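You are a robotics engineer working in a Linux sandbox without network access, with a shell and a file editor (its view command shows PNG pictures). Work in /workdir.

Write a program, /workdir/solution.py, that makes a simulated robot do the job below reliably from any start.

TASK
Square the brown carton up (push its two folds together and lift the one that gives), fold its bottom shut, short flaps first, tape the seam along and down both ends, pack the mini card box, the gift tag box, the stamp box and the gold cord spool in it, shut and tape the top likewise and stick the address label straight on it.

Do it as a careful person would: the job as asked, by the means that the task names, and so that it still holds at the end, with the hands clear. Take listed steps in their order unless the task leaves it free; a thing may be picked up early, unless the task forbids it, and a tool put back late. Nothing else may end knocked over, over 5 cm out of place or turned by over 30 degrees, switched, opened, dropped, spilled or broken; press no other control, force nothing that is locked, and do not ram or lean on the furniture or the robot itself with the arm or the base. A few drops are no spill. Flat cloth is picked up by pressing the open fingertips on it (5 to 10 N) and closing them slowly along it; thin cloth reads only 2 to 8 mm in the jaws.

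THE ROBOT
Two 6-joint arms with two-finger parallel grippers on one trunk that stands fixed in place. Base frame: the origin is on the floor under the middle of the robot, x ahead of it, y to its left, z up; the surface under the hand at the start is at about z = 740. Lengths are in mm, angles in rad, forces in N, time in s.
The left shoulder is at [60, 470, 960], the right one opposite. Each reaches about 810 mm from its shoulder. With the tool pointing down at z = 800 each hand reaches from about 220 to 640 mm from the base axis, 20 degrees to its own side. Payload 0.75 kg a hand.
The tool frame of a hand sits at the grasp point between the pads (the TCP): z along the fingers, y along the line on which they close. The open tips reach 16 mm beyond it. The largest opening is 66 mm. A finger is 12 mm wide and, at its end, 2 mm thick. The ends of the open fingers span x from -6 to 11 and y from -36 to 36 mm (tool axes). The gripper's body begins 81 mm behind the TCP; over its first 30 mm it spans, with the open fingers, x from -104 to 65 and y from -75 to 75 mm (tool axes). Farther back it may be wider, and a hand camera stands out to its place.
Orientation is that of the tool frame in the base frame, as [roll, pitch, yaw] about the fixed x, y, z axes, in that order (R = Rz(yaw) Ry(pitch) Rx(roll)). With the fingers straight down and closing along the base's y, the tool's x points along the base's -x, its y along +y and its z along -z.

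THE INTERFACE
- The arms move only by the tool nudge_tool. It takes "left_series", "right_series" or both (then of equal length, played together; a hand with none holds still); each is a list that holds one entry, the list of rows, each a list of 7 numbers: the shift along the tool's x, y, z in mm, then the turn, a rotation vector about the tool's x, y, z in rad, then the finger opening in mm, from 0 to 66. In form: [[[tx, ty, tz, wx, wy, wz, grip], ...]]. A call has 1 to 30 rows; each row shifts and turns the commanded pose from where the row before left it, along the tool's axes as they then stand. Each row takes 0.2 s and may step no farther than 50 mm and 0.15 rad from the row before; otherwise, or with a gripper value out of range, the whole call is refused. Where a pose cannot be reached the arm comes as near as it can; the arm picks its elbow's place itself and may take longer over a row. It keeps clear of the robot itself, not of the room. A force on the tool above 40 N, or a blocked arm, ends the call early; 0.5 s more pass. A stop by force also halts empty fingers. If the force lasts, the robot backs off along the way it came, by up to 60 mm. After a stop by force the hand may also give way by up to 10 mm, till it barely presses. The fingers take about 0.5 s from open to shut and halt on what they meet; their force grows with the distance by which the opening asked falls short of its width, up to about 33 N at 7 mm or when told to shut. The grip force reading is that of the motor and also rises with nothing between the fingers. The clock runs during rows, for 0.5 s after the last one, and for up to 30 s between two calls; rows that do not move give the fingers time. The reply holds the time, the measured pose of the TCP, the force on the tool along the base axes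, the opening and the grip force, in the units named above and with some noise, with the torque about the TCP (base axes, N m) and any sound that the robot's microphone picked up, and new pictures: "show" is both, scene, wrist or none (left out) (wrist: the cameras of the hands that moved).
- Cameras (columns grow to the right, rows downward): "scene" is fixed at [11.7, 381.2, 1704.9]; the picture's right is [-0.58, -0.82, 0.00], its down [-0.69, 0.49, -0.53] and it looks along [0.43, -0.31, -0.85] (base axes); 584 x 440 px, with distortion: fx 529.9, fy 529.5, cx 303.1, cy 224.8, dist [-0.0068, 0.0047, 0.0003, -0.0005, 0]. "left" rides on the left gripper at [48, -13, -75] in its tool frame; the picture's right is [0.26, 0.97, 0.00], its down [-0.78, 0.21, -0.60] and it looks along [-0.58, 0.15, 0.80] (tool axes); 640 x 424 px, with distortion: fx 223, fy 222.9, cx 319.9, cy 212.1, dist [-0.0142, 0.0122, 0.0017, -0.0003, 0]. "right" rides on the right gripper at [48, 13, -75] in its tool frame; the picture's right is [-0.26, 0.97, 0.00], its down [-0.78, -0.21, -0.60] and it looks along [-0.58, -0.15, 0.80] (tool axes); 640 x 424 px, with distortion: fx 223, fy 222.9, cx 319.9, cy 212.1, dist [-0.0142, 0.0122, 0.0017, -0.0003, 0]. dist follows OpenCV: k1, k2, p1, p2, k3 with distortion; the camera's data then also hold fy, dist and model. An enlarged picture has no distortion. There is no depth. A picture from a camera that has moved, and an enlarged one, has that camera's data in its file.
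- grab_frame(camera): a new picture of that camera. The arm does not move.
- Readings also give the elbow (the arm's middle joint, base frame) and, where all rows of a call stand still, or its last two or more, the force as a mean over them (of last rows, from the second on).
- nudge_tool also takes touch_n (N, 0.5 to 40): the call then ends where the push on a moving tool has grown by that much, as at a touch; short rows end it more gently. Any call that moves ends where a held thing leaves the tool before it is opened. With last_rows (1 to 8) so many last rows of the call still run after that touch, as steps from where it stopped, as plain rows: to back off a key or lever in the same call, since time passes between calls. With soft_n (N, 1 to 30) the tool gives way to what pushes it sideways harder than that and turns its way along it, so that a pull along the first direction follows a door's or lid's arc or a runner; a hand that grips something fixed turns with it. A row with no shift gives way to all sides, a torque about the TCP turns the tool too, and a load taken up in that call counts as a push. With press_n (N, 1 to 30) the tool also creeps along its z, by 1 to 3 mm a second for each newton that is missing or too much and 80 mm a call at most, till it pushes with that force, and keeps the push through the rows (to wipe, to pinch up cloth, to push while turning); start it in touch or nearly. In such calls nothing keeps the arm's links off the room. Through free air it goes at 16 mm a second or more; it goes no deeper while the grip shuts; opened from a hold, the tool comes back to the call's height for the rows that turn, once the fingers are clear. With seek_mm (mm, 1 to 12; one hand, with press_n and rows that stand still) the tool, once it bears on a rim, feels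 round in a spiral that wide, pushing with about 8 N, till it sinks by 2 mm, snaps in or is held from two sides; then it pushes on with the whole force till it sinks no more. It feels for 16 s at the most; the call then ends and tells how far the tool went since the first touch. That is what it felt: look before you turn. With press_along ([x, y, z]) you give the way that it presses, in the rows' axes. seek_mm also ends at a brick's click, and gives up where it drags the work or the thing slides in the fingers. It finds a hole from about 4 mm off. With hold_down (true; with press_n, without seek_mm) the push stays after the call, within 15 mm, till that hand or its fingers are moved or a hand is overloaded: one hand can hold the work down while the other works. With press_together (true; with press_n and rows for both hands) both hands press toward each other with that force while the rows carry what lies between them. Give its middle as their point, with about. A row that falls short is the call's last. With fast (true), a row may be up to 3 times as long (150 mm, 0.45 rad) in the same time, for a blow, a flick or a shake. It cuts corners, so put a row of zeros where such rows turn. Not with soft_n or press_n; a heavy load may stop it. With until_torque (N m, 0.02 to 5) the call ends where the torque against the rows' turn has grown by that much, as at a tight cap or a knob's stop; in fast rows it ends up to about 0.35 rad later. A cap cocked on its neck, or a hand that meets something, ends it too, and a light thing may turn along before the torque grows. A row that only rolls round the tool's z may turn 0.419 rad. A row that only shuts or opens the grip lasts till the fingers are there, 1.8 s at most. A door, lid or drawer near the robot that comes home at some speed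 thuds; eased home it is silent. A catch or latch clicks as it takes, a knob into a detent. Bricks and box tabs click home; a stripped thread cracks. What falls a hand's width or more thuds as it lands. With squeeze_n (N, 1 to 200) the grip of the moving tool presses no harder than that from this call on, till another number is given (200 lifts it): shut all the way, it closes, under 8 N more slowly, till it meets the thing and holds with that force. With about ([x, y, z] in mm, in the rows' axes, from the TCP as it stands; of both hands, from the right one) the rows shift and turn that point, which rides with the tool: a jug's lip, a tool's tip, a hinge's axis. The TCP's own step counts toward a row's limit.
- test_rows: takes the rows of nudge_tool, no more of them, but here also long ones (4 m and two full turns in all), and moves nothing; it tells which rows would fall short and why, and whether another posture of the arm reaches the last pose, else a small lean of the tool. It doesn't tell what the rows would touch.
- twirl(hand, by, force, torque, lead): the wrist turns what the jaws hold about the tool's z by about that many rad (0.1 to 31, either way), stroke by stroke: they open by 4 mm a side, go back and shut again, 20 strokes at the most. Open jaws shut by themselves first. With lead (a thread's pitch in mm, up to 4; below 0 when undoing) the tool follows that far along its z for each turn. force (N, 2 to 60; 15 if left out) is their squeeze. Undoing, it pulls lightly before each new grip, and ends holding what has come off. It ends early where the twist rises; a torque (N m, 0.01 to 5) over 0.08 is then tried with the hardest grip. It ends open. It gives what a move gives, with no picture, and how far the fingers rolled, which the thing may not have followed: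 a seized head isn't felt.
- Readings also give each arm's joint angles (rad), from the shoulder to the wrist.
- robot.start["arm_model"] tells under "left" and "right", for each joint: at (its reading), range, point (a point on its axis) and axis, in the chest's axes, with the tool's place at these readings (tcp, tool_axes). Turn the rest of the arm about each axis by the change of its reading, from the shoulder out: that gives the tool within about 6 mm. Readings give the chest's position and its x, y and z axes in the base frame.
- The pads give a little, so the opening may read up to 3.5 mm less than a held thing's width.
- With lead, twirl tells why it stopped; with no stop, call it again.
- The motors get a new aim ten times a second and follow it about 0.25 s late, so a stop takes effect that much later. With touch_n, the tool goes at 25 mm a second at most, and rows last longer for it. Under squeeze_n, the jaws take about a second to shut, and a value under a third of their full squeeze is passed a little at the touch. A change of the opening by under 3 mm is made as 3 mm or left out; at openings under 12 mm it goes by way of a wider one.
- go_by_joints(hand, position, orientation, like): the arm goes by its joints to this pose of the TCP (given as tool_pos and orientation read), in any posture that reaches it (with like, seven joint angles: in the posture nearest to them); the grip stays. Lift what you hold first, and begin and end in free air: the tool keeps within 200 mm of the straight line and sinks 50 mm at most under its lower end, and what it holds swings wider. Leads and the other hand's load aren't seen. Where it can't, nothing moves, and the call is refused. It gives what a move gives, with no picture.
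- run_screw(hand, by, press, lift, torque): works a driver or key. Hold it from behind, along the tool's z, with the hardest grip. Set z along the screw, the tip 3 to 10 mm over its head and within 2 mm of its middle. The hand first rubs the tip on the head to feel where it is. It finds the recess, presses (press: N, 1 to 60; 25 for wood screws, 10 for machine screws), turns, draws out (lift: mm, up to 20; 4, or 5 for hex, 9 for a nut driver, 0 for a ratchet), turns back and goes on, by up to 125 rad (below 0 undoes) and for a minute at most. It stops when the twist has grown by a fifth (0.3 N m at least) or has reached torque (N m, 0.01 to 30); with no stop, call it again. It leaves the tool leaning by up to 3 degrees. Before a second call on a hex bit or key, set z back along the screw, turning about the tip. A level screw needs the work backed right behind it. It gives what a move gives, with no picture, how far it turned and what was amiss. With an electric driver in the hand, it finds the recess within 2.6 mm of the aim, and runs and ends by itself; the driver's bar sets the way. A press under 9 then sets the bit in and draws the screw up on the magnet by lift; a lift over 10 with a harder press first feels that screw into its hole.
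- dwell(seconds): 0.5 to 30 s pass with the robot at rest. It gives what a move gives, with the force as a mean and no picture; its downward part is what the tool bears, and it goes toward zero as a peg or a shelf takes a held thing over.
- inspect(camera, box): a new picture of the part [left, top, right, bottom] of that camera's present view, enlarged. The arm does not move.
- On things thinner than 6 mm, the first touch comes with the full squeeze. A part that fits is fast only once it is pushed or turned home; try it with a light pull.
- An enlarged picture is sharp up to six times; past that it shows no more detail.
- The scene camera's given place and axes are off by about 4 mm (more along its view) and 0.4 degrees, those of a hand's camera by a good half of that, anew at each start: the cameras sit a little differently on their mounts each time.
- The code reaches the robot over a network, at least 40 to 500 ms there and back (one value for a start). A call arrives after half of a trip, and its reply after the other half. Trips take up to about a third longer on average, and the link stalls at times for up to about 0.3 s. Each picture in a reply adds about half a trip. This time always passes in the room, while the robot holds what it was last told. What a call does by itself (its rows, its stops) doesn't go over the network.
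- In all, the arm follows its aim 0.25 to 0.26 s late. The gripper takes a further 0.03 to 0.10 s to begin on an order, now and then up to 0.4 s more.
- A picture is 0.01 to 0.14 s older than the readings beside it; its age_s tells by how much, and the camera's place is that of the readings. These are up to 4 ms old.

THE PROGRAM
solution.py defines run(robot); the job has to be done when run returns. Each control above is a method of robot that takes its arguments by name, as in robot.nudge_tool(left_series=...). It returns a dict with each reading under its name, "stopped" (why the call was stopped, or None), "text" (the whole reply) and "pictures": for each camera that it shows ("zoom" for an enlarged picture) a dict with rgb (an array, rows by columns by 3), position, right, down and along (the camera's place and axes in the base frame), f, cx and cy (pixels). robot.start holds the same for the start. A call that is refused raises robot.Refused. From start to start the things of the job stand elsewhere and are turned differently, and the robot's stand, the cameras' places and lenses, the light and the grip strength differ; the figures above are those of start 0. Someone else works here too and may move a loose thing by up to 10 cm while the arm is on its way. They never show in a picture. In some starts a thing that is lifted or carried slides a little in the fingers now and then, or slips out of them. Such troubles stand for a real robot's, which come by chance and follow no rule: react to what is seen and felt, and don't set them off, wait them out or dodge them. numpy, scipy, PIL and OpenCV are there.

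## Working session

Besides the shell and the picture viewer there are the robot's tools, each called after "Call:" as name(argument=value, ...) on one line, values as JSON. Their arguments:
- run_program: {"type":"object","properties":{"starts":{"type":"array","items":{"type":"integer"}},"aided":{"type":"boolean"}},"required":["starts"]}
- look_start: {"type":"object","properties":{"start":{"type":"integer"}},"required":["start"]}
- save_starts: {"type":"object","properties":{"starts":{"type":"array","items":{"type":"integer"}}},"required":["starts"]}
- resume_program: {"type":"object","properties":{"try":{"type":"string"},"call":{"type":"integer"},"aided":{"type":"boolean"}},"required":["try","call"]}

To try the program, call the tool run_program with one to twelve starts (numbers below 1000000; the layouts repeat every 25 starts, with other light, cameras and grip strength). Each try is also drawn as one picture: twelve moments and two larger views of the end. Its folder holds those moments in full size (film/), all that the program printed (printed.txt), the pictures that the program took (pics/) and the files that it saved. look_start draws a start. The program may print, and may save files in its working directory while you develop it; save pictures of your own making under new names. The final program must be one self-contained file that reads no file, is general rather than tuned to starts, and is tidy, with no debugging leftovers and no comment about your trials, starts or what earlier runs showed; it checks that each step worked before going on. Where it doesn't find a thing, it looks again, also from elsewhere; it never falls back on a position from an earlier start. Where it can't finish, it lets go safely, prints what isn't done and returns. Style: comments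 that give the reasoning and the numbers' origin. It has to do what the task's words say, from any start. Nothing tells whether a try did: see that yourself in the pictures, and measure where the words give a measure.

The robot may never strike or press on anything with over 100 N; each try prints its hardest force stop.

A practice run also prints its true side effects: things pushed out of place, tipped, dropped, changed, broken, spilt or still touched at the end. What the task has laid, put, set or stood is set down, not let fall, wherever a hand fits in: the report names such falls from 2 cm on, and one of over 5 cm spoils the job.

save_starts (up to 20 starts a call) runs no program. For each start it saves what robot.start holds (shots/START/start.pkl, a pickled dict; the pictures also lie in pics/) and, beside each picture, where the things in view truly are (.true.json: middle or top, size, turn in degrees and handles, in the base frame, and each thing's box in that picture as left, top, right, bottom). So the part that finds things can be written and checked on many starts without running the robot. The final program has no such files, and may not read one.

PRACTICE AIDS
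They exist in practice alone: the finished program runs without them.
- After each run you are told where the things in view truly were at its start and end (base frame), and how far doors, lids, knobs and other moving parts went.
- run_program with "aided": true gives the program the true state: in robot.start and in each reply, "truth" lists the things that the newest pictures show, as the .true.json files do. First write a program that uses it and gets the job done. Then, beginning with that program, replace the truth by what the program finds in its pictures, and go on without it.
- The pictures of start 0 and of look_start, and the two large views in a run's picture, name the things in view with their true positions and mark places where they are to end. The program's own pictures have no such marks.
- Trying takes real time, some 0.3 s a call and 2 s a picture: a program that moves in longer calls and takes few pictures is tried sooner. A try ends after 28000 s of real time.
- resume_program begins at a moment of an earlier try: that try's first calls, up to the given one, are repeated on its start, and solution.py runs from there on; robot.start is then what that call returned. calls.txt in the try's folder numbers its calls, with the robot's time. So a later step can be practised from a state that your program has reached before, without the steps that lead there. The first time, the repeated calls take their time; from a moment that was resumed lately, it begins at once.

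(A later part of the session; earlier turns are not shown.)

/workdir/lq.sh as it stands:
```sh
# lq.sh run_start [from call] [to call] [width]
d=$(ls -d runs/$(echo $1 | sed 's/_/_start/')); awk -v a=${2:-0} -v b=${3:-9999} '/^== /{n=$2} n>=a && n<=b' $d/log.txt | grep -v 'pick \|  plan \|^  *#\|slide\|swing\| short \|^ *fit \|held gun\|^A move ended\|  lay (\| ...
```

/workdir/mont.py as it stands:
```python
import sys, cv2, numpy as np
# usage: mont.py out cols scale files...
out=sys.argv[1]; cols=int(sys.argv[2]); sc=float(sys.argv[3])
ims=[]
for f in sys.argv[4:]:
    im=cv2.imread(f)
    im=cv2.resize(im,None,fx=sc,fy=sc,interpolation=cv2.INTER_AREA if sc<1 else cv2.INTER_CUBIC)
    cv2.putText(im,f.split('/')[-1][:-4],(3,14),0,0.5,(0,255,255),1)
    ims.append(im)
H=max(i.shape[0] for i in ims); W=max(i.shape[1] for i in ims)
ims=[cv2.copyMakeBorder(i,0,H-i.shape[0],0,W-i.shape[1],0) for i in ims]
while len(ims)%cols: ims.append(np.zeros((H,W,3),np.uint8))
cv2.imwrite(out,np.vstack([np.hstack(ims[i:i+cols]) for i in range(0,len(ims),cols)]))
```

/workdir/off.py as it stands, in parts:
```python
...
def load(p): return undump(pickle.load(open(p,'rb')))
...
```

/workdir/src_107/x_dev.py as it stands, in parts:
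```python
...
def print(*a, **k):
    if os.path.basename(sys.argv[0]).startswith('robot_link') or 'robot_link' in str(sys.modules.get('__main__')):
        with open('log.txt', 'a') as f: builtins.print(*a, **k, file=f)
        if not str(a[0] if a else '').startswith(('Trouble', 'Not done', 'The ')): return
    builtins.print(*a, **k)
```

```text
truly, at the start (base frame, mm): brown carton middle [470.0, 208.0, 742.0], turned -80.0 degrees; mini card box middle [593.0, 449.0, 761.0], turned -93.0 degrees; brown carton inside top [426.0, 200.0, 823.0], turned -80.0 degrees; gift tag box middle [503.0, 452.0, 758.0], turned -98.0 degrees; stamp box middle [420.0, 508.0, 759.0], turned -91.0 degrees; gold cord spool middle [411.0, 413.0, 761.0], turned 85.0 degrees; address label middle [459.0, -347.0, 815.0], turned -88.0 degrees; brown carton back bottom flap middle [408.0, 34.0, 751.0], turned to 0.0 degrees (shut 90.0, open 0.0); brown carton front bottom flap middle [380.0, 192.0, 742.0], turned to 0.0 degrees (shut 90.0, open 0.0); brown carton back wall middle [498.0, 51.0, 751.0], turned to 178.0 degrees (shut 90.0, open 0.0); brown carton left bottom flap middle [378.0, 222.0, 748.0], turned to 0.0 degrees (shut 90.0, open 0.0); goods tray middle [504.0, 457.0, 745.0], turned -95.0 degrees; brown carton left wall middle [464.0, 238.0, 748.0], turned to 2.0 degrees (shut 90.0, open 0.0); red tape gun middle [515.0, -164.0, 769.0], turned -2.0 degrees; brown carton left top flap middle [550.0, 253.0, 748.0], turned to 0.0 degrees (shut 90.0, open 0.0); brown carton back top flap middle [588.0, 67.0, 751.0], turned to 0.0 degrees (shut 90.0, open 0.0)
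truly, at the end (base frame, mm): brown carton middle [449.0, 96.0, 792.0], turned -37.0 degrees; address label middle [380.0, -1.0, 845.0], turned 54.0 degrees; brown carton left top flap middle [346.0, 72.0, 839.0], turned to 89.9 degrees (shut 90.0, open 0.0); brown carton back top flap middle [380.0, -7.0, 843.0], turned to 90.2 degrees (shut 90.0, open 0.0); brown carton front top flap middle [424.0, 63.0, 843.0], turned to 90.2 degrees (shut 90.0, open 0.0); brown carton right top flap middle [459.0, -15.0, 839.0], turned to 90.0 degrees (shut 90.0, open 0.0); brown carton back wall middle [356.0, -39.0, 792.0], turned to 92.3 degrees (shut 90.0, open 0.0); brown carton left wall middle [312.0, 95.0, 792.0], turned to 87.7 degrees (shut 90.0, open 0.0); brown carton right wall middle [492.0, -38.0, 792.0], turned to 87.7 degrees (shut 90.0, open 0.0); red tape gun middle [523.0, -167.0, 769.0], turned 0.0 degrees; label feeder middle [485.0, -346.0, 777.0], turned -88.0 degrees; goods tray middle [504.0, 457.0, 745.0], turned -95.0 degrees
truly, parts that move: brown carton back bottom flap turns from 90 (shut) to 0 (open) degrees: 0 at the start, -42.9 to 90.4 on the way, 90 at the end; brown carton front bottom flap turns from 90 (shut) to 0 (open) degrees: 0 at the start, -48.7 to 90.4 on the way, 90 at the end; brown carton back wall turns from 90 (shut) to 0 (open) degrees: 178 at the start, 45 to 178 on the way, 92.3 at the end; brown carton left bottom flap turns from 90 (shut) to 0 (open) degrees: 0 at the start, 0 to 151.6 on the way, 89.7 at the end; brown carton left wall turns from 90 (shut) to 0 (open) degrees: 2 at the start, 2 to 135 on the way, 87.7 at the end; brown carton left top flap turns from 90 (shut) to 0 (open) degrees: 0 at the start,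 0 to 109.6 on the way, 89.9 at the end; brown carton back top flap turns from 90 (shut) to 0 (open) degrees: 0 at the start, -48.4 to 90.3 on the way, 90.2 at the end; brown carton front top flap turns from 90 (shut) to 0 (open) degrees: 0 at the start, -48.9 to 90.3 on the way, 90.2 at the end
The carton is packed, taped and labelled; the label is 0.9 degrees off the seam.

start 257: the program ran to its end; ended at 1295 s after 745 calls; force stops 0; side effects: none; picture: runs/109_start257/film.png
truly, at the start (base frame, mm): brown carton middle [488.0, 144.0, 742.0], turned -83.0 degrees; mini card box middle [591.0, 432.0, 761.0], turned -74.0 degrees; brown carton inside top [444.0, 139.0, 823.0], turned -83.0 degrees; gift tag box middle [505.0, 406.0, 758.0], turned -79.0 degrees; stamp box middle [408.0, 431.0, 759.0], turned -72.0 degrees; gold cord spool middle [431.0, 339.0, 761.0], turned 104.0 degrees; address label middle [442.0, -415.0, 815.0], turned -101.0 degrees; brown carton back bottom flap middle [416.0, -25.0, 751.0], turned to 0.0 degrees (shut 90.0, open 0.0); brown carton front bottom flap middle [397.0, 133.0, 742.0], turned to 0.0 degrees (shut 90.0, open 0.0); brown carton left bottom flap middle [398.0, 164.0, 748.0], turned to 0.0 degrees (shut 90.0, open 0.0); brown carton back wall middle [507.0, -15.0, 751.0], turned to 178.0 degrees (shut 90.0, open 0.0); brown carton left wall middle [485.0, 174.0, 748.0], turned to 2.0 degrees (shut 90.0, open 0.0); red tape gun middle [489.0, -218.0, 769.0], turned 7.0 degrees; brown carton back top flap middle [598.0, -4.0, 751.0], turned to 0.0 degrees (shut 90.0, open 0.0); goods tray middle [504.0, 410.0, 745.0], turned -76.0 degrees; brown carton front top flap middle [579.0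, 155.0, 742.0], turned to 0.0 degrees (shut 90.0, open 0.0)
truly, at the end (base frame, mm): brown carton middle [466.0, 54.0, 792.0], turned -37.0 degrees; address label middle [396.0, -44.0, 845.0], turned 53.0 degrees; brown carton left top flap middle [364.0, 30.0, 839.0], turned to 89.9 degrees (shut 90.0, open 0.0); brown carton back top flap middle [398.0, -49.0, 843.0], turned to 90.2 degrees (shut 90.0, open 0.0); brown carton front top flap middle [442.0, 21.0, 843.0], turned to 90.2 degrees (shut 90.0, open 0.0); brown carton left wall middle [330.0, 53.0, 792.0], turned to 87.6 degrees (shut 90.0, open 0.0); brown carton right top flap middle [476.0, -58.0, 839.0], turned to 90.0 degrees (shut 90.0, open 0.0); brown carton back wall middle [374.0, -81.0, 792.0], turned to 92.4 degrees (shut 90.0, open 0.0); brown carton right wall middle [510.0, -81.0, 792.0], turned to 87.6 degrees (shut 90.0, open 0.0); red tape gun middle [498.0, -228.0, 769.0], turned 11.0 degrees; brown carton left bottom flap middle [364.0, 30.0, 745.0], turned to 89.7 degrees (shut 90.0, open 0.0); brown carton front bottom flap middle [442.0, 21.0, 742.0], turned to 90.0 degrees (shut 90.0, open 0.0); label feeder middle [468.0, -420.0, 777.0], turned -101.0 degrees; goods tray middle [504.0, 410.0, 745.0], turned -76.0 degrees
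truly, parts that move: brown carton back bottom flap turns from 90 (shut) to 0 (open) degrees: 0 at the start, -38.6 to 90.4 on the way, 90 at the end; brown carton front bottom flap turns from 90 (shut) to 0 (open) degrees: 0 at the start, -49.5 to 90.3 on the way, 90 at the end; brown carton left bottom flap turns from 90 (shut) to 0 (open) degrees: 0 at the start, 0 to 151.6 on the way, 89.7 at the end; brown carton back wall turns from 90 (shut) to 0 (open) degrees: 178 at the start, 45 to 178 on the way, 92.4 at the end; brown carton left wall turns from 90 (shut) to 0 (open) degrees: 2 at the start, 2 to 135 on the way, 87.6 at the end; brown carton back top flap turns from 90 (shut) to 0 (open) degrees: 0 at the start, -49 to 90.3 on the way, 90.2 at the end; brown carton front top flap turns from 90 (shut) to 0 (open) degrees: 0 at the start, -38.4 to 90.3 on the way, 90.2 at the end; brown carton left top flap turns from 90 (shut) to 0 (open) degrees: 0 at the start, 0 to 109.7 on the way, 89.9 at the end
Trouble: a move did not run through.
The carton is packed, taped and labelled; the label is 0.2 degrees off the seam.

start 258: the program ran to its end; ended at 1378 s after 709 calls; force stops 0; side effects: none; picture: runs/109_start258/film.png
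truly, at the start (base frame, mm): brown carton middle [434.0, 131.0, 742.0], turned -108.0 degrees; mini card box middle [516.0, 368.0, 761.0], turned -96.0 degrees; brown carton inside top [392.0, 145.0, 823.0], turned -108.0 degrees; gift tag box middle [426.0, 376.0, 758.0], turned -101.0 degrees; stamp box middle [346.0, 437.0, 759.0], turned -94.0 degrees; gold cord spool middle [332.0, 343.0, 761.0], turned 82.0 degrees; address label middle [335.0, -395.0, 815.0], turned -92.0 degrees; brown carton back bottom flap middle [299.0, 7.0, 751.0], turned to 0.0 degrees (shut 90.0, open 0.0); brown carton back wall middle [386.0, -21.0, 751.0], turned to 178.0 degrees (shut 90.0, open 0.0); brown carton back top flap middle [472.0, -49.0, 751.0], turned to 0.0 degrees (shut 90.0, open 0.0); brown carton front bottom flap middle [347.0, 159.0, 742.0], turned to 0.0 degrees (shut 90.0, open 0.0); brown carton left bottom flap middle [360.0, 187.0, 748.0], turned to 0.0 degrees (shut 90.0, open 0.0); goods tray middle [427.0, 381.0, 745.0], turned -98.0 degrees; brown carton left wall middle [443.0, 160.0, 748.0], turned to 2.0 degrees (shut 90.0, open 0.0); red tape gun middle [425.0, -230.0, 769.0], turned -8.0 degrees; brown carton front top flap middle [521.0, 103.0, 742.0], turned to 0.0 degrees (shut 90.0, open 0.0)
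truly, at the end (base frame, mm): brown carton middle [469.0, 54.0, 792.0], turned -36.0 degrees; address label middle [403.0, -44.0, 845.0], turned 55.0 degrees; brown carton left top flap middle [367.0, 29.0, 839.0], turned to 89.9 degrees (shut 90.0, open 0.0); brown carton back top flap middle [403.0, -49.0, 843.0], turned to 90.2 degrees (shut 90.0, open 0.0); brown carton front top flap middle [446.0, 21.0, 843.0], turned to 90.2 degrees (shut 90.0, open 0.0); brown carton right top flap middle [481.0, -57.0, 839.0], turned to 90.1 degrees (shut 90.0, open 0.0); brown carton back wall middle [379.0, -82.0, 792.0], turned to 92.4 degrees (shut 90.0, open 0.0); brown carton left wall middle [333.0, 51.0, 792.0], turned to 87.6 degrees (shut 90.0, open 0.0); red tape gun middle [436.0, -237.0, 769.0], turned -8.0 degrees; label feeder middle [361.0, -396.0, 777.0], turned -92.0 degrees; brown carton right wall middle [515.0, -79.0, 792.0], turned to 87.6 degrees (shut 90.0, open 0.0); goods tray middle [427.0, 381.0, 745.0], turned -98.0 degrees
truly, parts that move: brown carton back bottom flap turns from 90 (shut) to 0 (open) degrees: 0 at the start, -43.6 to 90.4 on the way, 90 at the end; brown carton back wall turns from 90 (shut) to 0 (open) degrees: 178 at the start, 45 to 178 on the way, 92.4 at the end; brown carton back top flap turns from 90 (shut) to 0 (open) degrees: 0 at the start, -48.1 to 90.3 on the way, 90.2 at the end; brown carton front bottom flap turns from 90 (shut) to 0 (open) degrees: 0 at the start, -49 to 90.3 on the way, 90 at the end; brown carton left bottom flap turns from 90 (shut) to 0 (open) degrees: 0 at the start, 0 to 151.7 on the way, 89.7 at the end; brown carton left wall turns from 90 (shut) to 0 (open) degrees: 2 at the start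, 2 to 135 on the way, 87.6 at the end; brown carton front top flap turns from 90 (shut) to 0 (open) degrees: 0 at the start, -39.4 to 90.3 on the way, 90.2 at the end; brown carton left top flap turns from 90 (shut) to 0 (open) degrees: 0 at the start, 0 to 109.6 on the way, 89.9 at the end
The carton is packed, taped and labelled; the label is 0.5 degrees off the seam.

start 259: the program ran to its end; ended at 1696 s after 864 calls; force stops 0; side effects: none; picture: runs/109_start259/film.png
truly, at the start (base frame, mm): brown carton middle [444.0, 69.0, 742.0], turned -78.0 degrees; mini card box middle [535.0, 368.0, 761.0], turned -85.0 degrees; brown carton inside top [400.0, 60.0, 823.0], turned -78.0 degrees; gift tag box middle [445.0, 358.0, 758.0], turned -90.0 degrees; stamp box middle [354.0, 401.0, 759.0], turned -83.0 degrees; gold cord spool middle [360.0, 306.0, 761.0], turned 93.0 degrees; address label middle [401.0, -443.0, 815.0], turned -98.0 degrees; goods tray middle [445.0, 363.0, 745.0], turned -87.0 degrees; brown carton left bottom flap middle [352.0, 81.0, 748.0], turned to 0.0 degrees (shut 90.0, open 0.0); brown carton front bottom flap middle [354.0, 51.0, 742.0], turned to 0.0 degrees (shut 90.0, open 0.0); brown carton back bottom flap middle [387.0, -106.0, 751.0], turned to 0.0 degrees (shut 90.0, open 0.0); brown carton left top flap middle [523.0, 116.0, 748.0], turned to 0.0 degrees (shut 90.0, open 0.0); brown carton left wall middle [438.0, 99.0, 748.0], turned to 2.0 degrees (shut 90.0, open 0.0); brown carton right bottom flap middle [397.0, -135.0, 745.0], turned to -0.0 degrees (shut 90.0, open 0.0); brown carton front top flap middle [533.0, 88.0, 742.0], turned to 0.0 degrees (shut 90.0, open 0.0);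 brown carton back wall middle [476.0, -87.0, 751.0], turned to 178.0 degrees (shut 90.0, open 0.0)
truly, at the end (base frame, mm): brown carton middle [469.0, 53.0, 792.0], turned -36.0 degrees; address label middle [401.0, -43.0, 845.0], turned 55.0 degrees; brown carton left top flap middle [367.0, 28.0, 839.0], turned to 89.9 degrees (shut 90.0, open 0.0); brown carton back top flap middle [402.0, -51.0, 843.0], turned to 90.2 degrees (shut 90.0, open 0.0); brown carton front top flap middle [445.0, 20.0, 843.0], turned to 90.2 degrees (shut 90.0, open 0.0); brown carton right top flap middle [481.0, -58.0, 839.0], turned to 90.0 degrees (shut 90.0, open 0.0); brown carton left wall middle [333.0, 50.0, 792.0], turned to 87.6 degrees (shut 90.0, open 0.0); brown carton back wall middle [379.0, -84.0, 792.0], turned to 92.4 degrees (shut 90.0, open 0.0); red tape gun middle [481.0, -264.0, 769.0], turned -3.0 degrees; brown carton right wall middle [515.0, -81.0, 792.0], turned to 87.6 degrees (shut 90.0, open 0.0); label feeder middle [427.0, -446.0, 777.0], turned -98.0 degrees; goods tray middle [445.0, 363.0, 745.0], turned -87.0 degrees
truly, parts that move: brown carton left bottom flap turns from 90 (shut) to 0 (open) degrees: 0 at the start, 0 to 151.7 on the way, 89.7 at the end; brown carton front bottom flap turns from 90 (shut) to 0 (open) degrees: 0 at the start, -48.8 to 90.4 on the way, 90 at the end; brown carton back bottom flap turns from 90 (shut) to 0 (open) degrees: 0 at the start, -44.7 to 90.4 on the way, 90 at the end; brown carton left top flap turns from 90 (shut) to 0 (open) degrees: 0 at the start, 0 to 109.6 on the way, 89.9 at the end; brown carton left wall turns from 90 (shut) to 0 (open) degrees: 2 at the start, 2 to 135 on the way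, 87.6 at the end; brown carton right bottom flap turns from 90 (shut) to 0 (open) degrees: -0 at the start, -0.1 to 154.1 on the way, 89.7 at the end; brown carton front top flap turns from 90 (shut) to 0 (open) degrees: 0 at the start, -37 to 90.3 on the way, 90.2 at the end; brown carton back wall turns from 90 (shut) to 0 (open) degrees: 178 at the start, 45 to 178 on the way, 92.4 at the end
Trouble: a move did not run through.
Trouble: the tape did not run off in one piece.
The carton is packed, taped and labelled; the label is 0.6 degrees off the seam.

start 260: the program ran to its end; ended at 1276 s after 732 calls; force stops 0; side effects: none; picture: runs/109_start260/film.png
truly, at the start (base frame, mm): brown carton middle [498.0, 40.0, 742.0], turned -90.0 degrees; mini card box middle [588.0, 295.0, 761.0], turned -88.0 degrees; brown carton inside top [453.0, 40.0, 823.0], turned -90.0 degrees; gift tag box middle [498.0, 290.0, 758.0], turned -93.0 degrees; stamp box middle [410.0, 338.0, 759.0], turned -86.0 degrees; gold cord spool middle [410.0, 243.0, 761.0], turned 90.0 degrees; address label middle [447.0, -495.0, 815.0], turned -90.0 degrees; brown carton back bottom flap middle [407.0, -120.0, 751.0], turned to 0.0 degrees (shut 90.0, open 0.0); brown carton front bottom flap middle [407.0, 40.0, 742.0], turned to 0.0 degrees (shut 90.0, open 0.0); brown carton left bottom flap middle [411.0, 70.0, 748.0], turned to 0.0 degrees (shut 90.0, open 0.0); brown carton back wall middle [498.0, -120.0, 751.0], turned to 178.0 degrees (shut 90.0, open 0.0); brown carton left wall middle [498.0, 70.0, 748.0], turned to 2.0 degrees (shut 90.0, open 0.0); goods tray middle [498.0, 295.0, 745.0], turned -90.0 degrees; brown carton back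 top flap middle [589.0, -120.0, 751.0], turned to 0.0 degrees (shut 90.0, open 0.0); brown carton front top flap middle [589.0, 40.0, 742.0], turned to 0.0 degrees (shut 90.0, open 0.0); brown carton left top flap middle [585.0, 70.0, 748.0], turned to 0.0 degrees (shut 90.0, open 0.0)
truly, at the end (base frame, mm): brown carton middle [465.0, 57.0, 792.0], turned -36.0 degrees; address label middle [398.0, -45.0, 845.0], turned -128.0 degrees; brown carton left top flap middle [362.0, 33.0, 839.0], turned to 89.9 degrees (shut 90.0, open 0.0); brown carton back top flap middle [397.0, -46.0, 843.0], turned to 90.2 degrees (shut 90.0, open 0.0); brown carton front top flap middle [441.0, 25.0, 843.0], turned to 90.2 degrees (shut 90.0, open 0.0); brown carton right top flap middle [476.0, -54.0, 839.0], turned to 89.9 degrees (shut 90.0, open 0.0); brown carton back wall middle [373.0, -79.0, 792.0], turned to 92.4 degrees (shut 90.0, open 0.0); brown carton left wall middle [329.0, 55.0, 792.0], turned to 87.6 degrees (shut 90.0, open 0.0); brown carton right wall middle [509.0, -77.0, 792.0], turned to 87.6 degrees (shut 90.0, open 0.0); goods tray middle [498.0, 295.0, 745.0], turned -90.0 degrees; red tape gun middle [529.0, -349.0, 769.0], turned 0.0 degrees; label feeder middle [473.0, -495.0, 777.0], turned -90.0 degrees
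truly, parts that move: brown carton back bottom flap turns from 90 (shut) to 0 (open) degrees: 0 at the start, -42.2 to 90.4 on the way, 90 at the end; brown carton front bottom flap turns from 90 (shut) to 0 (open) degrees: 0 at the start, -48.6 to 90.3 on the way, 90 at the end; brown carton left bottom flap turns from 90 (shut) to 0 (open) degrees: 0 at the start, 0 to 151.8 on the way, 89.7 at the end; brown carton back wall turns from 90 (shut) to 0 (open) degrees: 178 at the start, 45 to 178 on the way, 92.4 at the end; brown carton left wall turns from 90 (shut) to 0 (open) degrees: 2 at the start, 2 to 135 on the way, 87.6 at the end; brown carton back top flap turns from 90 (shut) to 0 (open) degrees: 0 at the start, -48.9 to 90.3 on the way, 90.2 at the end; brown carton front top flap turns from 90 (shut) to 0 (open) degrees: 0 at the start, -40.1 to 90.3 on the way, 90.2 at the end; brown carton left top flap turns from 90 (shut) to 0 (open) degrees: 0 at the start, 0 to 109.7 on the way, 89.9 at the end
Trouble: the gift tag box has moved.
The carton is packed, taped and labelled; the label is 1.5 degrees off the seam.

start 261: the program ran to its end; ended at 1420 s after 723 calls; force stops 0; side effects: none; picture: runs/109_start261/film.png
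truly, at the start (base frame, mm): brown carton middle [485.0, 12.0, 742.0], turned -89.0 degrees; mini card box middle [604.0, 281.0, 761.0], turned -86.0 degrees; brown carton inside top [441.0, 11.0, 823.0], turned -89.0 degrees; gift tag box middle [514.0, 273.0, 758.0], turned -91.0 degrees; stamp box middle [425.0, 319.0, 759.0], turned -84.0 degrees; gold cord spool middle [428.0, 224.0, 761.0], turned 92.0 degrees; address label middle [422.0, -536.0, 815.0], turned -72.0 degrees; goods tray middle [514.0, 278.0, 745.0], turned -88.0 degrees; brown carton left bottom flap middle [397.0, 40.0, 748.0], turned to 0.0 degrees (shut 90.0, open 0.0); brown carton front bottom flap middle [394.0, 10.0, 742.0], turned to 0.0 degrees (shut 90.0, open 0.0); brown carton left wall middle [485.0, 42.0, 748.0], turned to 2.0 degrees (shut 90.0, open 0.0); brown carton back bottom flap middle [397.0, -150.0, 751.0], turned to 0.0 degrees (shut 90.0, open 0.0); brown carton right bottom flap middle [401.0, -180.0, 745.0], turned to -0.0 degrees (shut 90.0, open 0.0); brown carton left top flap middle [572.0, 43.0, 748.0], turned to 0.0 degrees (shut 90.0, open 0.0); brown carton back wall middle [488.0, -148.0, 751.0], turned to 178.0 degrees (shut 90.0, open 0.0); brown carton front top flap middle [577.0, 13.0, 742.0], turned to 0.0 degrees (shut 90.0, open 0.0)
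truly, at the end (base frame, mm): brown carton middle [466.0, 52.0, 792.0], turned -36.0 degrees; address label middle [401.0, -48.0, 845.0], turned -126.0 degrees; brown carton left top flap middle [364.0, 27.0, 839.0], turned to 89.9 degrees (shut 90.0, open 0.0); brown carton back top flap middle [399.0, -51.0, 843.0], turned to 90.2 degrees (shut 90.0, open 0.0); brown carton front top flap middle [442.0, 19.0, 843.0], turned to 90.2 degrees (shut 90.0, open 0.0); brown carton left wall middle [330.0, 49.0, 792.0], turned to 87.6 degrees (shut 90.0, open 0.0); brown carton back wall middle [375.0, -84.0, 792.0], turned to 92.4 degrees (shut 90.0, open 0.0); brown carton right top flap middle [477.0, -59.0, 837.0], turned to 93.5 degrees (shut 90.0, open 0.0); brown carton right wall middle [511.0, -82.0, 792.0], turned to 87.6 degrees (shut 90.0, open 0.0); red tape gun middle [487.0, -333.0, 769.0], turned -1.0 degrees; goods tray middle [514.0, 278.0, 745.0], turned -88.0 degrees; label feeder middle [447.0, -528.0, 777.0], turned -72.0 degrees
truly, parts that move: brown carton left bottom flap turns from 90 (shut) to 0 (open) degrees: 0 at the start, 0 to 151.6 on the way, 89.7 at the end; brown carton front bottom flap turns from 90 (shut) to 0 (open) degrees: 0 at the start, -48.9 to 90.5 on the way, 90 at the end; brown carton left wall turns from 90 (shut) to 0 (open) degrees: 2 at the start, 2 to 135 on the way, 87.6 at the end; brown carton back bottom flap turns from 90 (shut) to 0 (open) degrees: 0 at the start, -41.2 to 90.4 on the way, 90 at the end; brown carton right bottom flap turns from 90 (shut) to 0 (open) degrees: -0 at the start, -0.1 to 154.3 on the way, 89.7 at the end; brown carton left top flap turns from 90 (shut) to 0 (open) degrees: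 0 at the start, 0 to 109.8 on the way, 89.9 at the end; brown carton back wall turns from 90 (shut) to 0 (open) degrees: 178 at the start, 45 to 178 on the way, 92.4 at the end; brown carton front top flap turns from 90 (shut) to 0 (open) degrees: 0 at the start, -39.5 to 90.4 on the way, 90.2 at the end
The carton is packed, taped and labelled; the label is 0.5 degrees off the seam.
```

```bash
cd /workdir; sh ls.sh 109 | uniq | sed 's/ [0-9]* [a-z_]*[ a-z0-9]*;//g' | cut -c1-420; sh lq.sh 109_259 280 | head -60
```

```text
#### runs/109_start250
 room [403. 135.] -104.84 6.90 -> [515. 127.] -98.00 2.21 3.30 floor [-0.89 -0.4 ] [-2.51 -1.39] tape TTTTTTTTTTTTTTTTTTTTT tails far 0.26 58 near 0.87 tape TTTTTTTTTTTTTTTTTTTTT tails far 0.46 90 near 0.52 90 label at [ -1.8 -36.35 0.26] 0.57 label at [ -1.74 -36.56 0.16] 0.53
  !The carton is packed, taped and labelled; the label is 0.5 degrees off the seam.

carton err median 6
#### runs/109_start251
 room [378. 124.] -97.21 19.49 -> [515. 124.] -102.00 2.50 3.49 floor [-2.05 -0.13] [-2.43 -1.62] [307] rip, snap tape TTTTTTTTTTTTTTTTTTTTT tails far 0.24 58 near 0.67 tape TTTTTTTTTTTTTTTTTTTTT tails far 0.48 90 near 0.60 90 label at [ 2.11 -38.3 0.12] -1.20 label at [ 2.28 -38.38 -0.06] -1.15
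  !The carton is packed, taped and labelled; the label is 1.2 degrees off the seam.

carton err median 3
#### runs/109_start252
 room [462. -46.] -75.84 38.26 -> [500. -6.] -94.00 1.31 3.16 floor [-0.46 0.21] [-2.6 -0.07] tape TTTTTTTTTTTTTTTTTTTTT tails far 0.25 58 near 0.75 tape TTTTTTTTTTTTTTTTTTTTT tails far 0.47 90 near 0.54 90 label at [ -0.53 -35.14 0.37] 0.08 label at [ -0.47 -35.24 0.06] 0.02
  !The carton is packed, taped and labelled; the label is 0.0 degrees off the seam.

carton err median 9
#### runs/109_start253
 room [493. 79.] -97.63 0.92 -> [500. 79.] -82.00 1.07 1.96 floor [-2.18 -2.13] [-0.96 -2.66] tape TTTTTTTTTTTTTTTTTTTTT tails far 0.40 58 near 0.84 tape TTTTTTTTTTTTTTTTTTTTT tails far 0.45 90 near 0.77 54 label at [ -1.45 -37.48 -0.03] 0.06 label at [ -1.39 -37.42 -0.13] -0.03
  !The carton is packed, taped and labelled; the label is 0.0 degrees off the seam.

carton err median 5
#### runs/109_start254
 room [364. 160.] -81.99 17.42 -> [485. 184.] -98.00 3.39 7.16 floor [-0.25 1. ] [-2.18 -2.08] tape TTTTTTTTTTTTTTTTTTTTT tails far 0.34 62 near 0.67 [616] snap, rip [617] snap, rip tape TTTTTTTTTTTTTTTTTTTTT tails far 0.57 90 near 0.56 90 label at [ 0.81 -38.89 0.61] 1.53 label at [ 0.86 -38.77 -0.15] 1.46
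  !The carton is packed, taped and labelled; the label is 1.5 degrees off the seam.

carton err median 4
#### runs/109_start255
 room [482. 51.] -97.53 2.68 -> [515. 43.] -90.00 1.74 2.59 floor [-0.39 0.73] [-4.09 -1.07] tape TTTTTTTTTTTTTTTTTTTTT tails far 0.34 58 near 0.83 tape TTTTTTTTTTTTTTTTTTTTT tails far 0.49 90 near 0.56 90 label at [ -1.37 -36.63 0.21] 0.48 label at [ -1.14 -36.85 0.08] 0.51
  !The carton is packed, taped and labelled; the label is 0.5 degrees off the seam.

carton err median 11
#### runs/109_start256
 room [470. 207.] -79.78 2.88 -> [485. 191.] -78.00 2.80 6.65 floor [-0.59 -0.74] [-0.74 -3.86] tape TTTTTTTTTTTTTTTTTTTTT tails far 0.40 58 near 0.83 tape TTTTTTTTTTTTTTTTTTTTT tails far 0.44 90 near 0.83 90 label at [ -0.76 -36.55 -0.35] 0.90 label at [ -0.63 -36.53 -0.72] 0.93
  !The carton is packed, taped and labelled; the label is 0.9 degrees off the seam.

carton err median 2
#### runs/109_start257
 room [489. 148.] -82.77 0.13 -> [500. 140.] -86.00 1.01 3.05 floor [0.97 1.1 ] [-2.96 -3.18] tape TTTTTTTTTTTTTTTTTTTTT tails far 0.46 62 near 0.87
  ! [call 436] stopped in row 4 (left hand): the held thing left the tool; the commanded pose is now the measured one
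  !A move ended early: stopped in row 4 (left hand): the held thing left the tool; the commanded pose is now the measured one.
  !Trouble: a move did not run through.
  ! ['pack', 'move', 'ran']
  ! seek 0.76
 [682] snap, rip, snap, rip tape TTTTTTTTTTTTTTTTTTTTT tails far 0.41 90 near 0.79 78 label at [ -2.52 -37.95 0.01] 0.17 label at [ -2.79 -37.92 0.17] 0.15
  !The carton is packed, taped and labelled; the label is 0.2 degrees off the seam.

carton err median 6
#### runs/109_start258
 room [431. 132.] -107.82 6.46 -> [515. 132.] -98.00 2.02 3.03 floor [-0.94 1.73] [-1.36 -1.28] tape TTTTTTTTTTTTTTTTTTTTT tails far 0.31 58 near 0.63 tape TTTTTTTTTTTTTTTTTTTTT tails far 0.45 90 near 0.51 90 $ pick take the label right 5.37  label at [ -1.05 -36.76 0.8 ] 0.48 label at [ -0.79 -37.02 -0.27] 0.49
  !The carton is packed, taped and labelled; the label is 0.5 degrees off the seam.

carton err median 5
#### runs/109_start259
 room [445. 68.] -78.45 14.98 -> [500. 116.] -86.00 1.17 2.87 floor [-0.16 1.42] [-3.19 -2.27] [310] rip, snap tape TTTTTTTTTTTTTTTTTTTTT tails far 0.20 58 near 0.75
  ! [call 602] stopped in row 3 (right hand): the held thing left the tool; the commanded pose is now the measured one
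  !A move ended early: stopped in row 3 (right hand): the held thing left the tool; the commanded pose is now the measured one.
  !Trouble: a move did not run through.
  ! ['seal', 'take_gun', 'move', 'ran']
  ! seek 0.82

  !Trouble: the tape did not run off in one piece.
  ! ['seal', 'tape', 'lay']
  ! seek 0.69
  ?carton [705] K[423 -12 790] hd -36 skew 92 F0[84,45,89,74] err 60 TRUE K[422 -12 792] hd -36 skew 92 F0[90,90,90,90] 
  ?carton [717] K[423 -13 791] hd -36 skew 93 F0[82,76,85,67] err 31 TRUE K[422 -13 792] hd -36 skew 92 F0[90,90,90,90] 
 tape TTTTTTTTTTTTTTTTTTTTT tails far 0.45 90 near 0.52 90
  ! [call 825] stopped in row 4 (right hand): the held thing left the tool; the commanded pose is now the measured one
  !A move ended early: stopped in row 4 (right hand): the held thing left the tool; the commanded pose is now the measured one.
 label at [ -1.99 -35.87 -0.11] 0.46 label at [ -1.91 -35.98 -0.06] 0.58
  !The carton is packed, taped and labelled; the label is 0.6 degrees off the seam.

carton err median 3
#### runs/109_start260
 room [501. 39.] -89.72 0.22 -> [501. 39.] -89.72 0.22 1.88 floor [0.24 2.24] [ 0.59 -2.98] tape TTTTTTTTTTTTTTTTTTTTT tails far 0.43 58 near 0.89
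  !Trouble: the gift tag box has moved.
  ! ['pack', 'unmoved']
  ! seek 0.72
 tape TTTTTTTTTTTTTTTTTTTTT tails far 0.47 90 near 0.85 78 label at [ 2.48 -38.59 0.82] -1.51 label at [ 2.79 -38.94 0.27] -1.51
  !The carton is packed, taped and labelled; the label is 1.5 degrees off the seam.

carton err median 6
#### runs/109_start261
 room [484. 12.] -89.14 10.49 -> [515. 28.] -90.00 2.08 2.91 floor [ 0.43 -0.51] [-4.9 -3.03] tape TTTTTTTTTTTTTTTTTTTTT tails far 0.39 58 near 0.88 tape TTTTTTTTTTTTTTTTTTTTT tails far 0.43 90 near 0.82 54 label at [ 3.13 -37.1 -0.28] -0.40 label at [ 2.98 -36.98 -0.35] -0.46
  !The carton is packed, taped and labelled; the label is 0.5 degrees off the seam.

carton err median 3
== 324 roll ;[339] K[502 -11 824] hd -89  skew 92 F0[0,2,0,1] err 3
== 339 stand_up ;[354] K[420 -18 793] hd -90  skew 92 F0[0,1,0,2] err 3
== 354 flare ;[369] K[392 48 792] hd -91  skew 92 F0[0,1,0,2] err 2
[387] K[406 47 793] hd -91  skew 92 F0[0,-19,0,-24] err 2
== 387 pack mini card box;located [391] mini [537 368] 95 e[2 0 -1]
 unmoved mini card box 0.89 [ 1. -0. -0.] 0.15
== 415 pack gift tag box;located [419] gift [448 357] 90 e[3 -1 -1]
 unmoved gift tag box 0.89 [ 1. -0. -0.] 0.02
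== 443 pack stamp box;located [447] stamp [357 401] 97 e[3 0 -1]
 unmoved stamp box 0.86 [ 1. -0. 0.] 0.21
== 468 pack gold cord spool;located [472] gold [363 305] 93 e[3 -1 0]
 unmoved gold cord spool 0.90 [0. 0. 0.] 0.01
== 492 fold_short right True;[514] K[404 44 793] hd -92  skew 92 F0[90,-18,0,-24] err 2
== 514 fold_short left False;[533] K[403 44 792] hd -92  skew 92 F0[89,-18,54,-24] err 3
== 533 crease_long ;[548] K[422 -12 792] hd -36  skew 92 F0[90,-19,54,-24] err 3
[571] K[422 -12 792] hd -36  skew 92 F0[89,52,89,54] err 3
== 571 seal ;located [575] tape [610 -328] -6 e[3 0 0]
 shut [-41.42 -2.21 3.24] 0.84
[589] K[423 -13 792] hd -36  skew 92 F0[90,90,90,90] err 2
 unmoved tape gun 0.87 [ 0. -1. -1.] 0.23
 [call 602] stopped in row 3 (right hand): the held thing left the tool; the commanded pose is now the measured one
Trouble: a move did not run through.
 ['seal', 'take_gun', 'move', 'ran']
 seek 0.82
[609] K[422 -12 792] hd -36  skew 93 F0[89,53,88,53] err 3
[616] K[423 -13 792] hd -36  skew 92 F0[89,54,90,54] err 3
== 616 seal ;located [624] tape [728 -324] -11
 shut [-41.34 -1.75 3.1 ] 0.86
[636] K[423 -13 791] hd -36  skew 92 F0[90,90,90,90] err 3
 unmoved tape gun 0.88 [ 1. 0. -1.] 0.17
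 roller [657] [149 9 33] w22 err [1 1 -3 2 2 -3]
 roller [661] [146 1 -11] w22 err [1 1 -3 2 1 -3]
 664 rip; 666 rip; roller [670] [107 11 18] w22 err [2 1 -3 2 2 -2]
 675 rip; 676 rip, rip; roller [681] [17 1 22] w22 err [1 2 -3 3 3 -3]
 688 rip; 689 rip, rip; roller [693] [-144 -26 -1] w22 err [4 1 -1 4 2 -1]
Trouble: the tape did not run off in one piece.
 ['seal', 'tape', 'lay']
 seek 0.69
[705] K[423 -12 790] hd -36  skew 92 F0[84,45,89,74] err 60 TRUE K[422 -12 792] hd -36 up[0 0 57] skew 92 F0[90,90,90,90] 
 706 snap;[717] K[423 -13 791] hd -36  skew 93 F0[82,76,85,67] err 31 TRUE K[422 -13 792] hd -36 up[0 0 57] skew 92 F0[90,90,90,90] 
== 717 seal ;located [721] tape [610 -328] -6 e[2 -2 0]
 shut [-41.91 -0.35 3.88] 0.63
[733] K[425 -16 792] hd -36  skew 93 F0[90,90,90,90] err 3
 unmoved tape gun 0.85 [ 0. -2. -1.] 0.11
 roller [752] [147 12 31] w22 err [1 2 -3 2 3 -2]
 roller [756] [143 2 -12] w22 err [1 2 -3 2 3 -3]
 760 rip; 762 rip; 763 rip; roller [766] [108 6 16] w22 err [2 2 -3 3 3 -2]
 771 rip, rip; roller [776] [16 0 23] w22 err [1 3 -3 3 3 -3]
 782 rip; 783 rip, rip; roller [787] [-145 -5 -1] w22 err [4 1 -1 4 2 -1]
 792 rip; 795 rip; 796 snap;[810] K[426 -15 791] hd -36  skew 92 F0[90,90,90,90] err 3
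 tape TTTTTTTTTTTTTTTTTTTTT
 tails far 0.45 90 near 0.52 90
== 810 take_label ;located [814] label [346 -434] -8 e[2 1 -1]
 unmoved label feeder 0.78 [ 0. -0. 0.] 0.30
 [call 825] stopped in row 4 (right hand): the held thing left the tool; the commanded pose is now the measured one
== 828 lay_label ; held label 0.92 [ 1.7 -6.9 0.3 1.5 -1.8 -0.3 1.1] 0.97
== 847 press_label ;[852] K[425 -16 791] hd -36  skew 92 F0[90,90,90,90] err 3
 label at [ -1.99 -35.87 -0.11] 0.46
[864] K[425 -16 791] hd -36  skew 92 F0[90,90,90,90] err 2
 label at [ -1.91 -35.98 -0.06] 0.58
```

View /workdir/runs/109_start259/film.png

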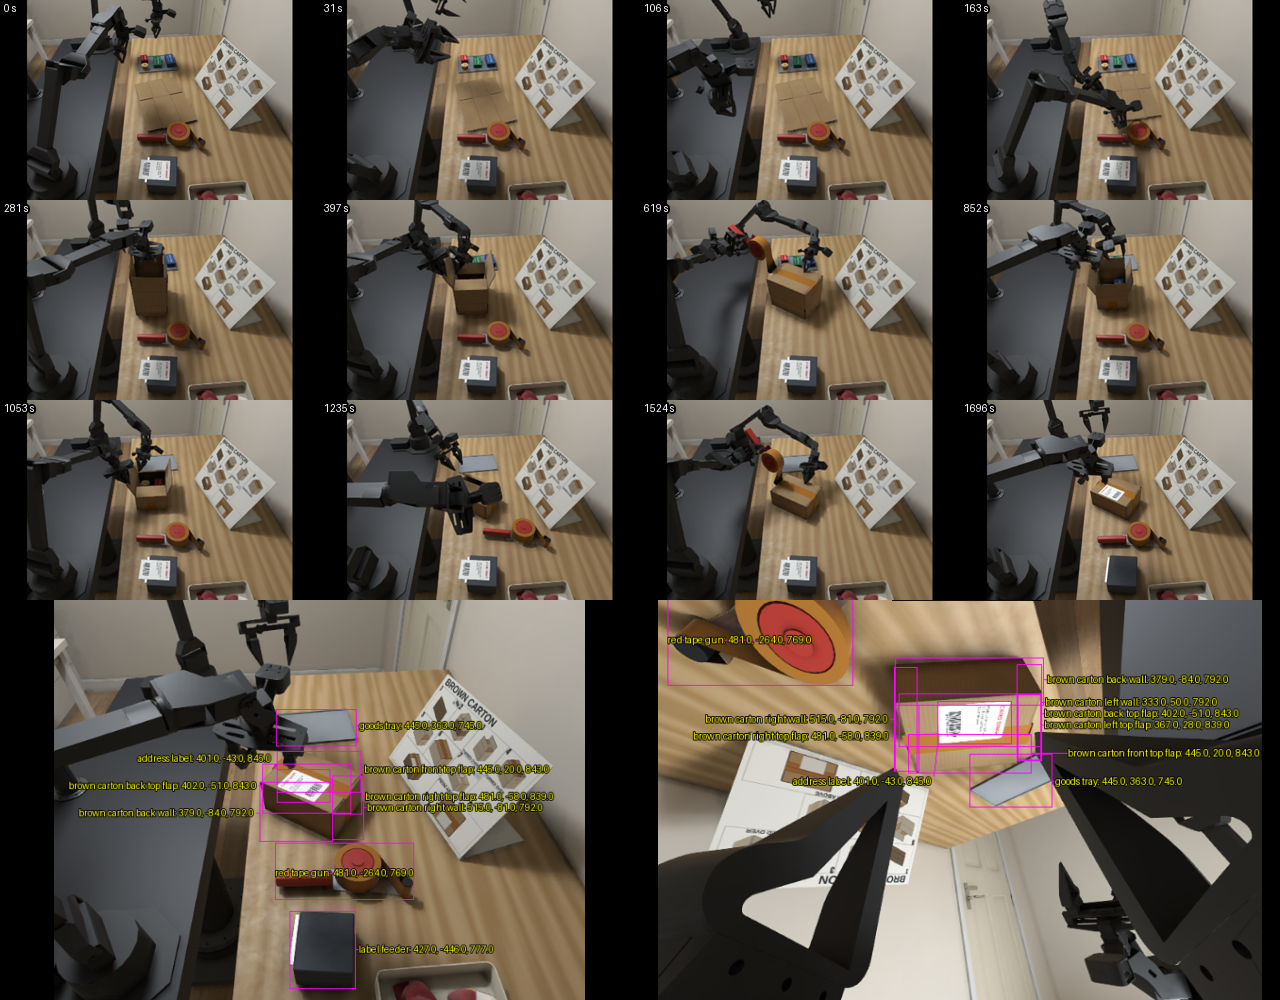

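```bash
cd /workdir; ls v | head -50; ls runs/109_start254/pics | head -30
```

```text
005_start10.pkl
005_start4.pkl
a.png
c10.txt
c4.txt
m.png
m0.png
m18.png
m9.png
o.png
s0.png
t0.png
t1.png
000_left.json
000_left.png
000_right.json
000_right.png
000_scene.json
000_scene.png
003_scene.json
003_scene.png
007_zoom.json
007_zoom.png
008_zoom.json
008_zoom.png
009_zoom.json
009_zoom.png
012_zoom.json
012_zoom.png
013_zoom.json
013_zoom.png
018_zoom.json
018_zoom.png
019_zoom.json
019_zoom.png
020_zoom.json
020_zoom.png
024_zoom.json
024_zoom.png
025_zoom.json
025_zoom.png
029_zoom.json
029_zoom.png
```

```bash
cd /workdir && python3 mont.py v/a.png 2 1.0 runs/109_start254/pics/007_zoom.png runs/109_start254/pics/008_zoom.png runs/109_start254/pics/012_zoom.png runs/109_start254/pics/013_zoom.png; ls -la v/a.png
```

```text
-rw-r--r-- 1 agent agent 1558073 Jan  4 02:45 v/a.png
```

View /workdir/v/a.png

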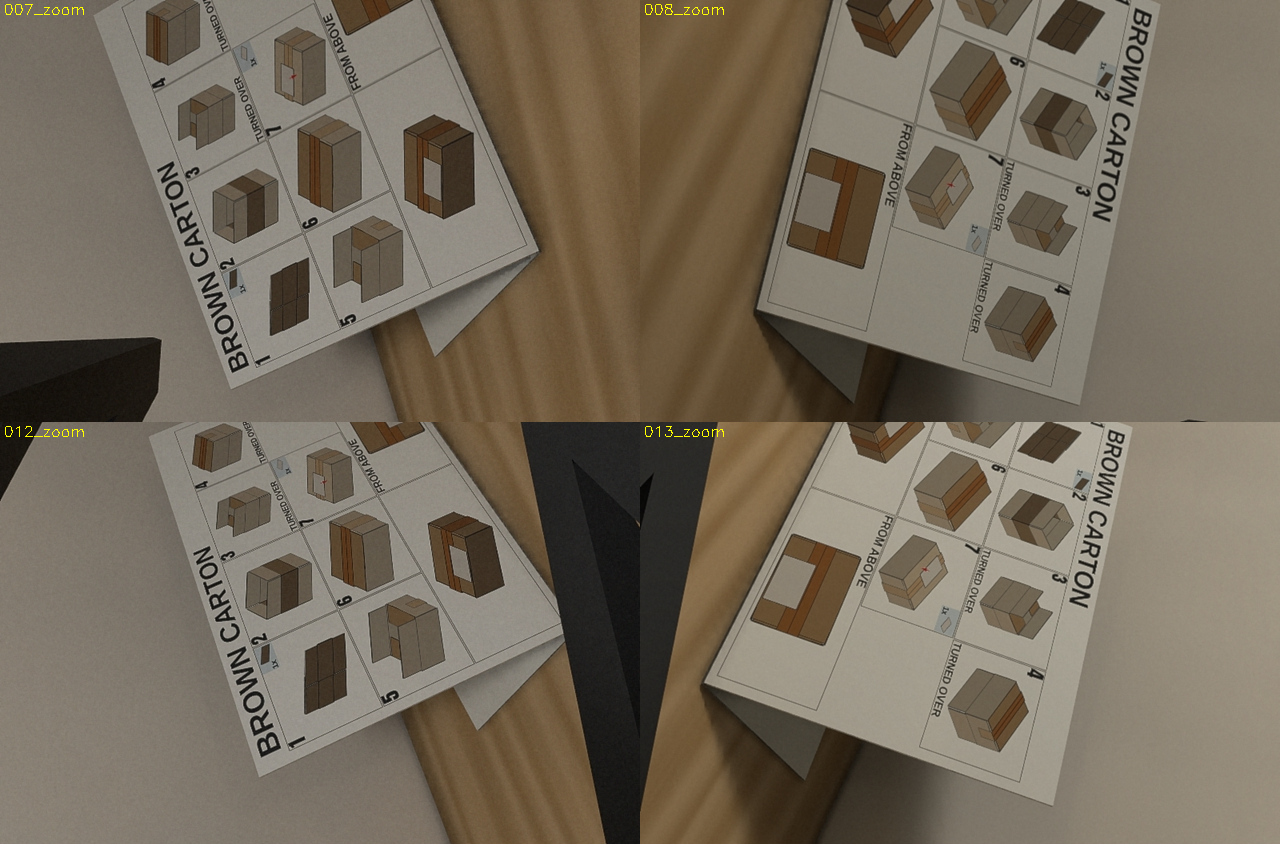

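```bash
cd /workdir && python3 - <<'EOF'
import json,glob,collections
names=collections.Counter(); keys=collections.defaultdict(set)
for f in glob.glob('shots/*/pics/*.true.json'):
    d=json.load(open(f)); d=d if isinstance(d,list) else d.get('things',d)
    for t in d: names[t['name']]+=1; keys[t['name']]|=set(t)
for n in names:
    if 'flap' not in n and 'wall' not in n: print(n,names[n],sorted(keys[n]))
EOF
python3 - <<'EOF'
import cv2,numpy as np
a=cv2.imread('/workdir/runs/109_start254/pics/008_zoom.png'); b=cv2.imread('/workdir/runs/109_start254/pics/007_zoom.png')
def r(im,ang,c):
    M=cv2.getRotationMatrix2D(c,ang,1.5); M[:,2]+=np.array([330,330])-c
    return cv2.convertScaleAbs(cv2.warpAffine(im,M,(660,660),flags=cv2.INTER_CUBIC),alpha=1.7)
cv2.imwrite('/workdir/v/a.png',np.hstack([r(b,-113,(310,160)),r(a,103,(320,190))]))
EOF
```

```text
brown carton 72 ['box', 'centre', 'foot_top_z', 'name', 'size', 'tilt', 'yaw']
mini card box 75 ['box', 'centre', 'foot_top_z', 'name', 'size', 'tilt', 'yaw']
brown carton inside 75 ['name', 'size', 'top', 'yaw']
gift tag box 75 ['box', 'centre', 'foot_top_z', 'name', 'size', 'tilt', 'yaw']
stamp box 75 ['box', 'centre', 'foot_top_z', 'name', 'size', 'tilt', 'yaw']
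gold cord spool 75 ['box', 'centre', 'foot_top_z', 'name', 'size', 'tilt', 'yaw']
address label 75 ['box', 'centre', 'foot_top_z', 'name', 'size', 'tilt', 'yaw']
goods tray 72 ['box', 'centre', 'foot_top_z', 'name', 'size', 'tilt', 'yaw']
label feeder 9 ['box', 'centre', 'foot_top_z', 'name', 'size', 'tilt', 'yaw']
red t-shirt 9 ['box', 'centre', 'corners', 'lies_open', 'name', 'neck', 'own_corners', 'top_z']
shirt basket 9 ['box', 'centre', 'foot_top_z', 'name', 'size', 'tilt', 'yaw']
red tape gun 18 ['box', 'centre', 'foot_top_z', 'handles', 'name', 'size', 'tilt', 'yaw']
```

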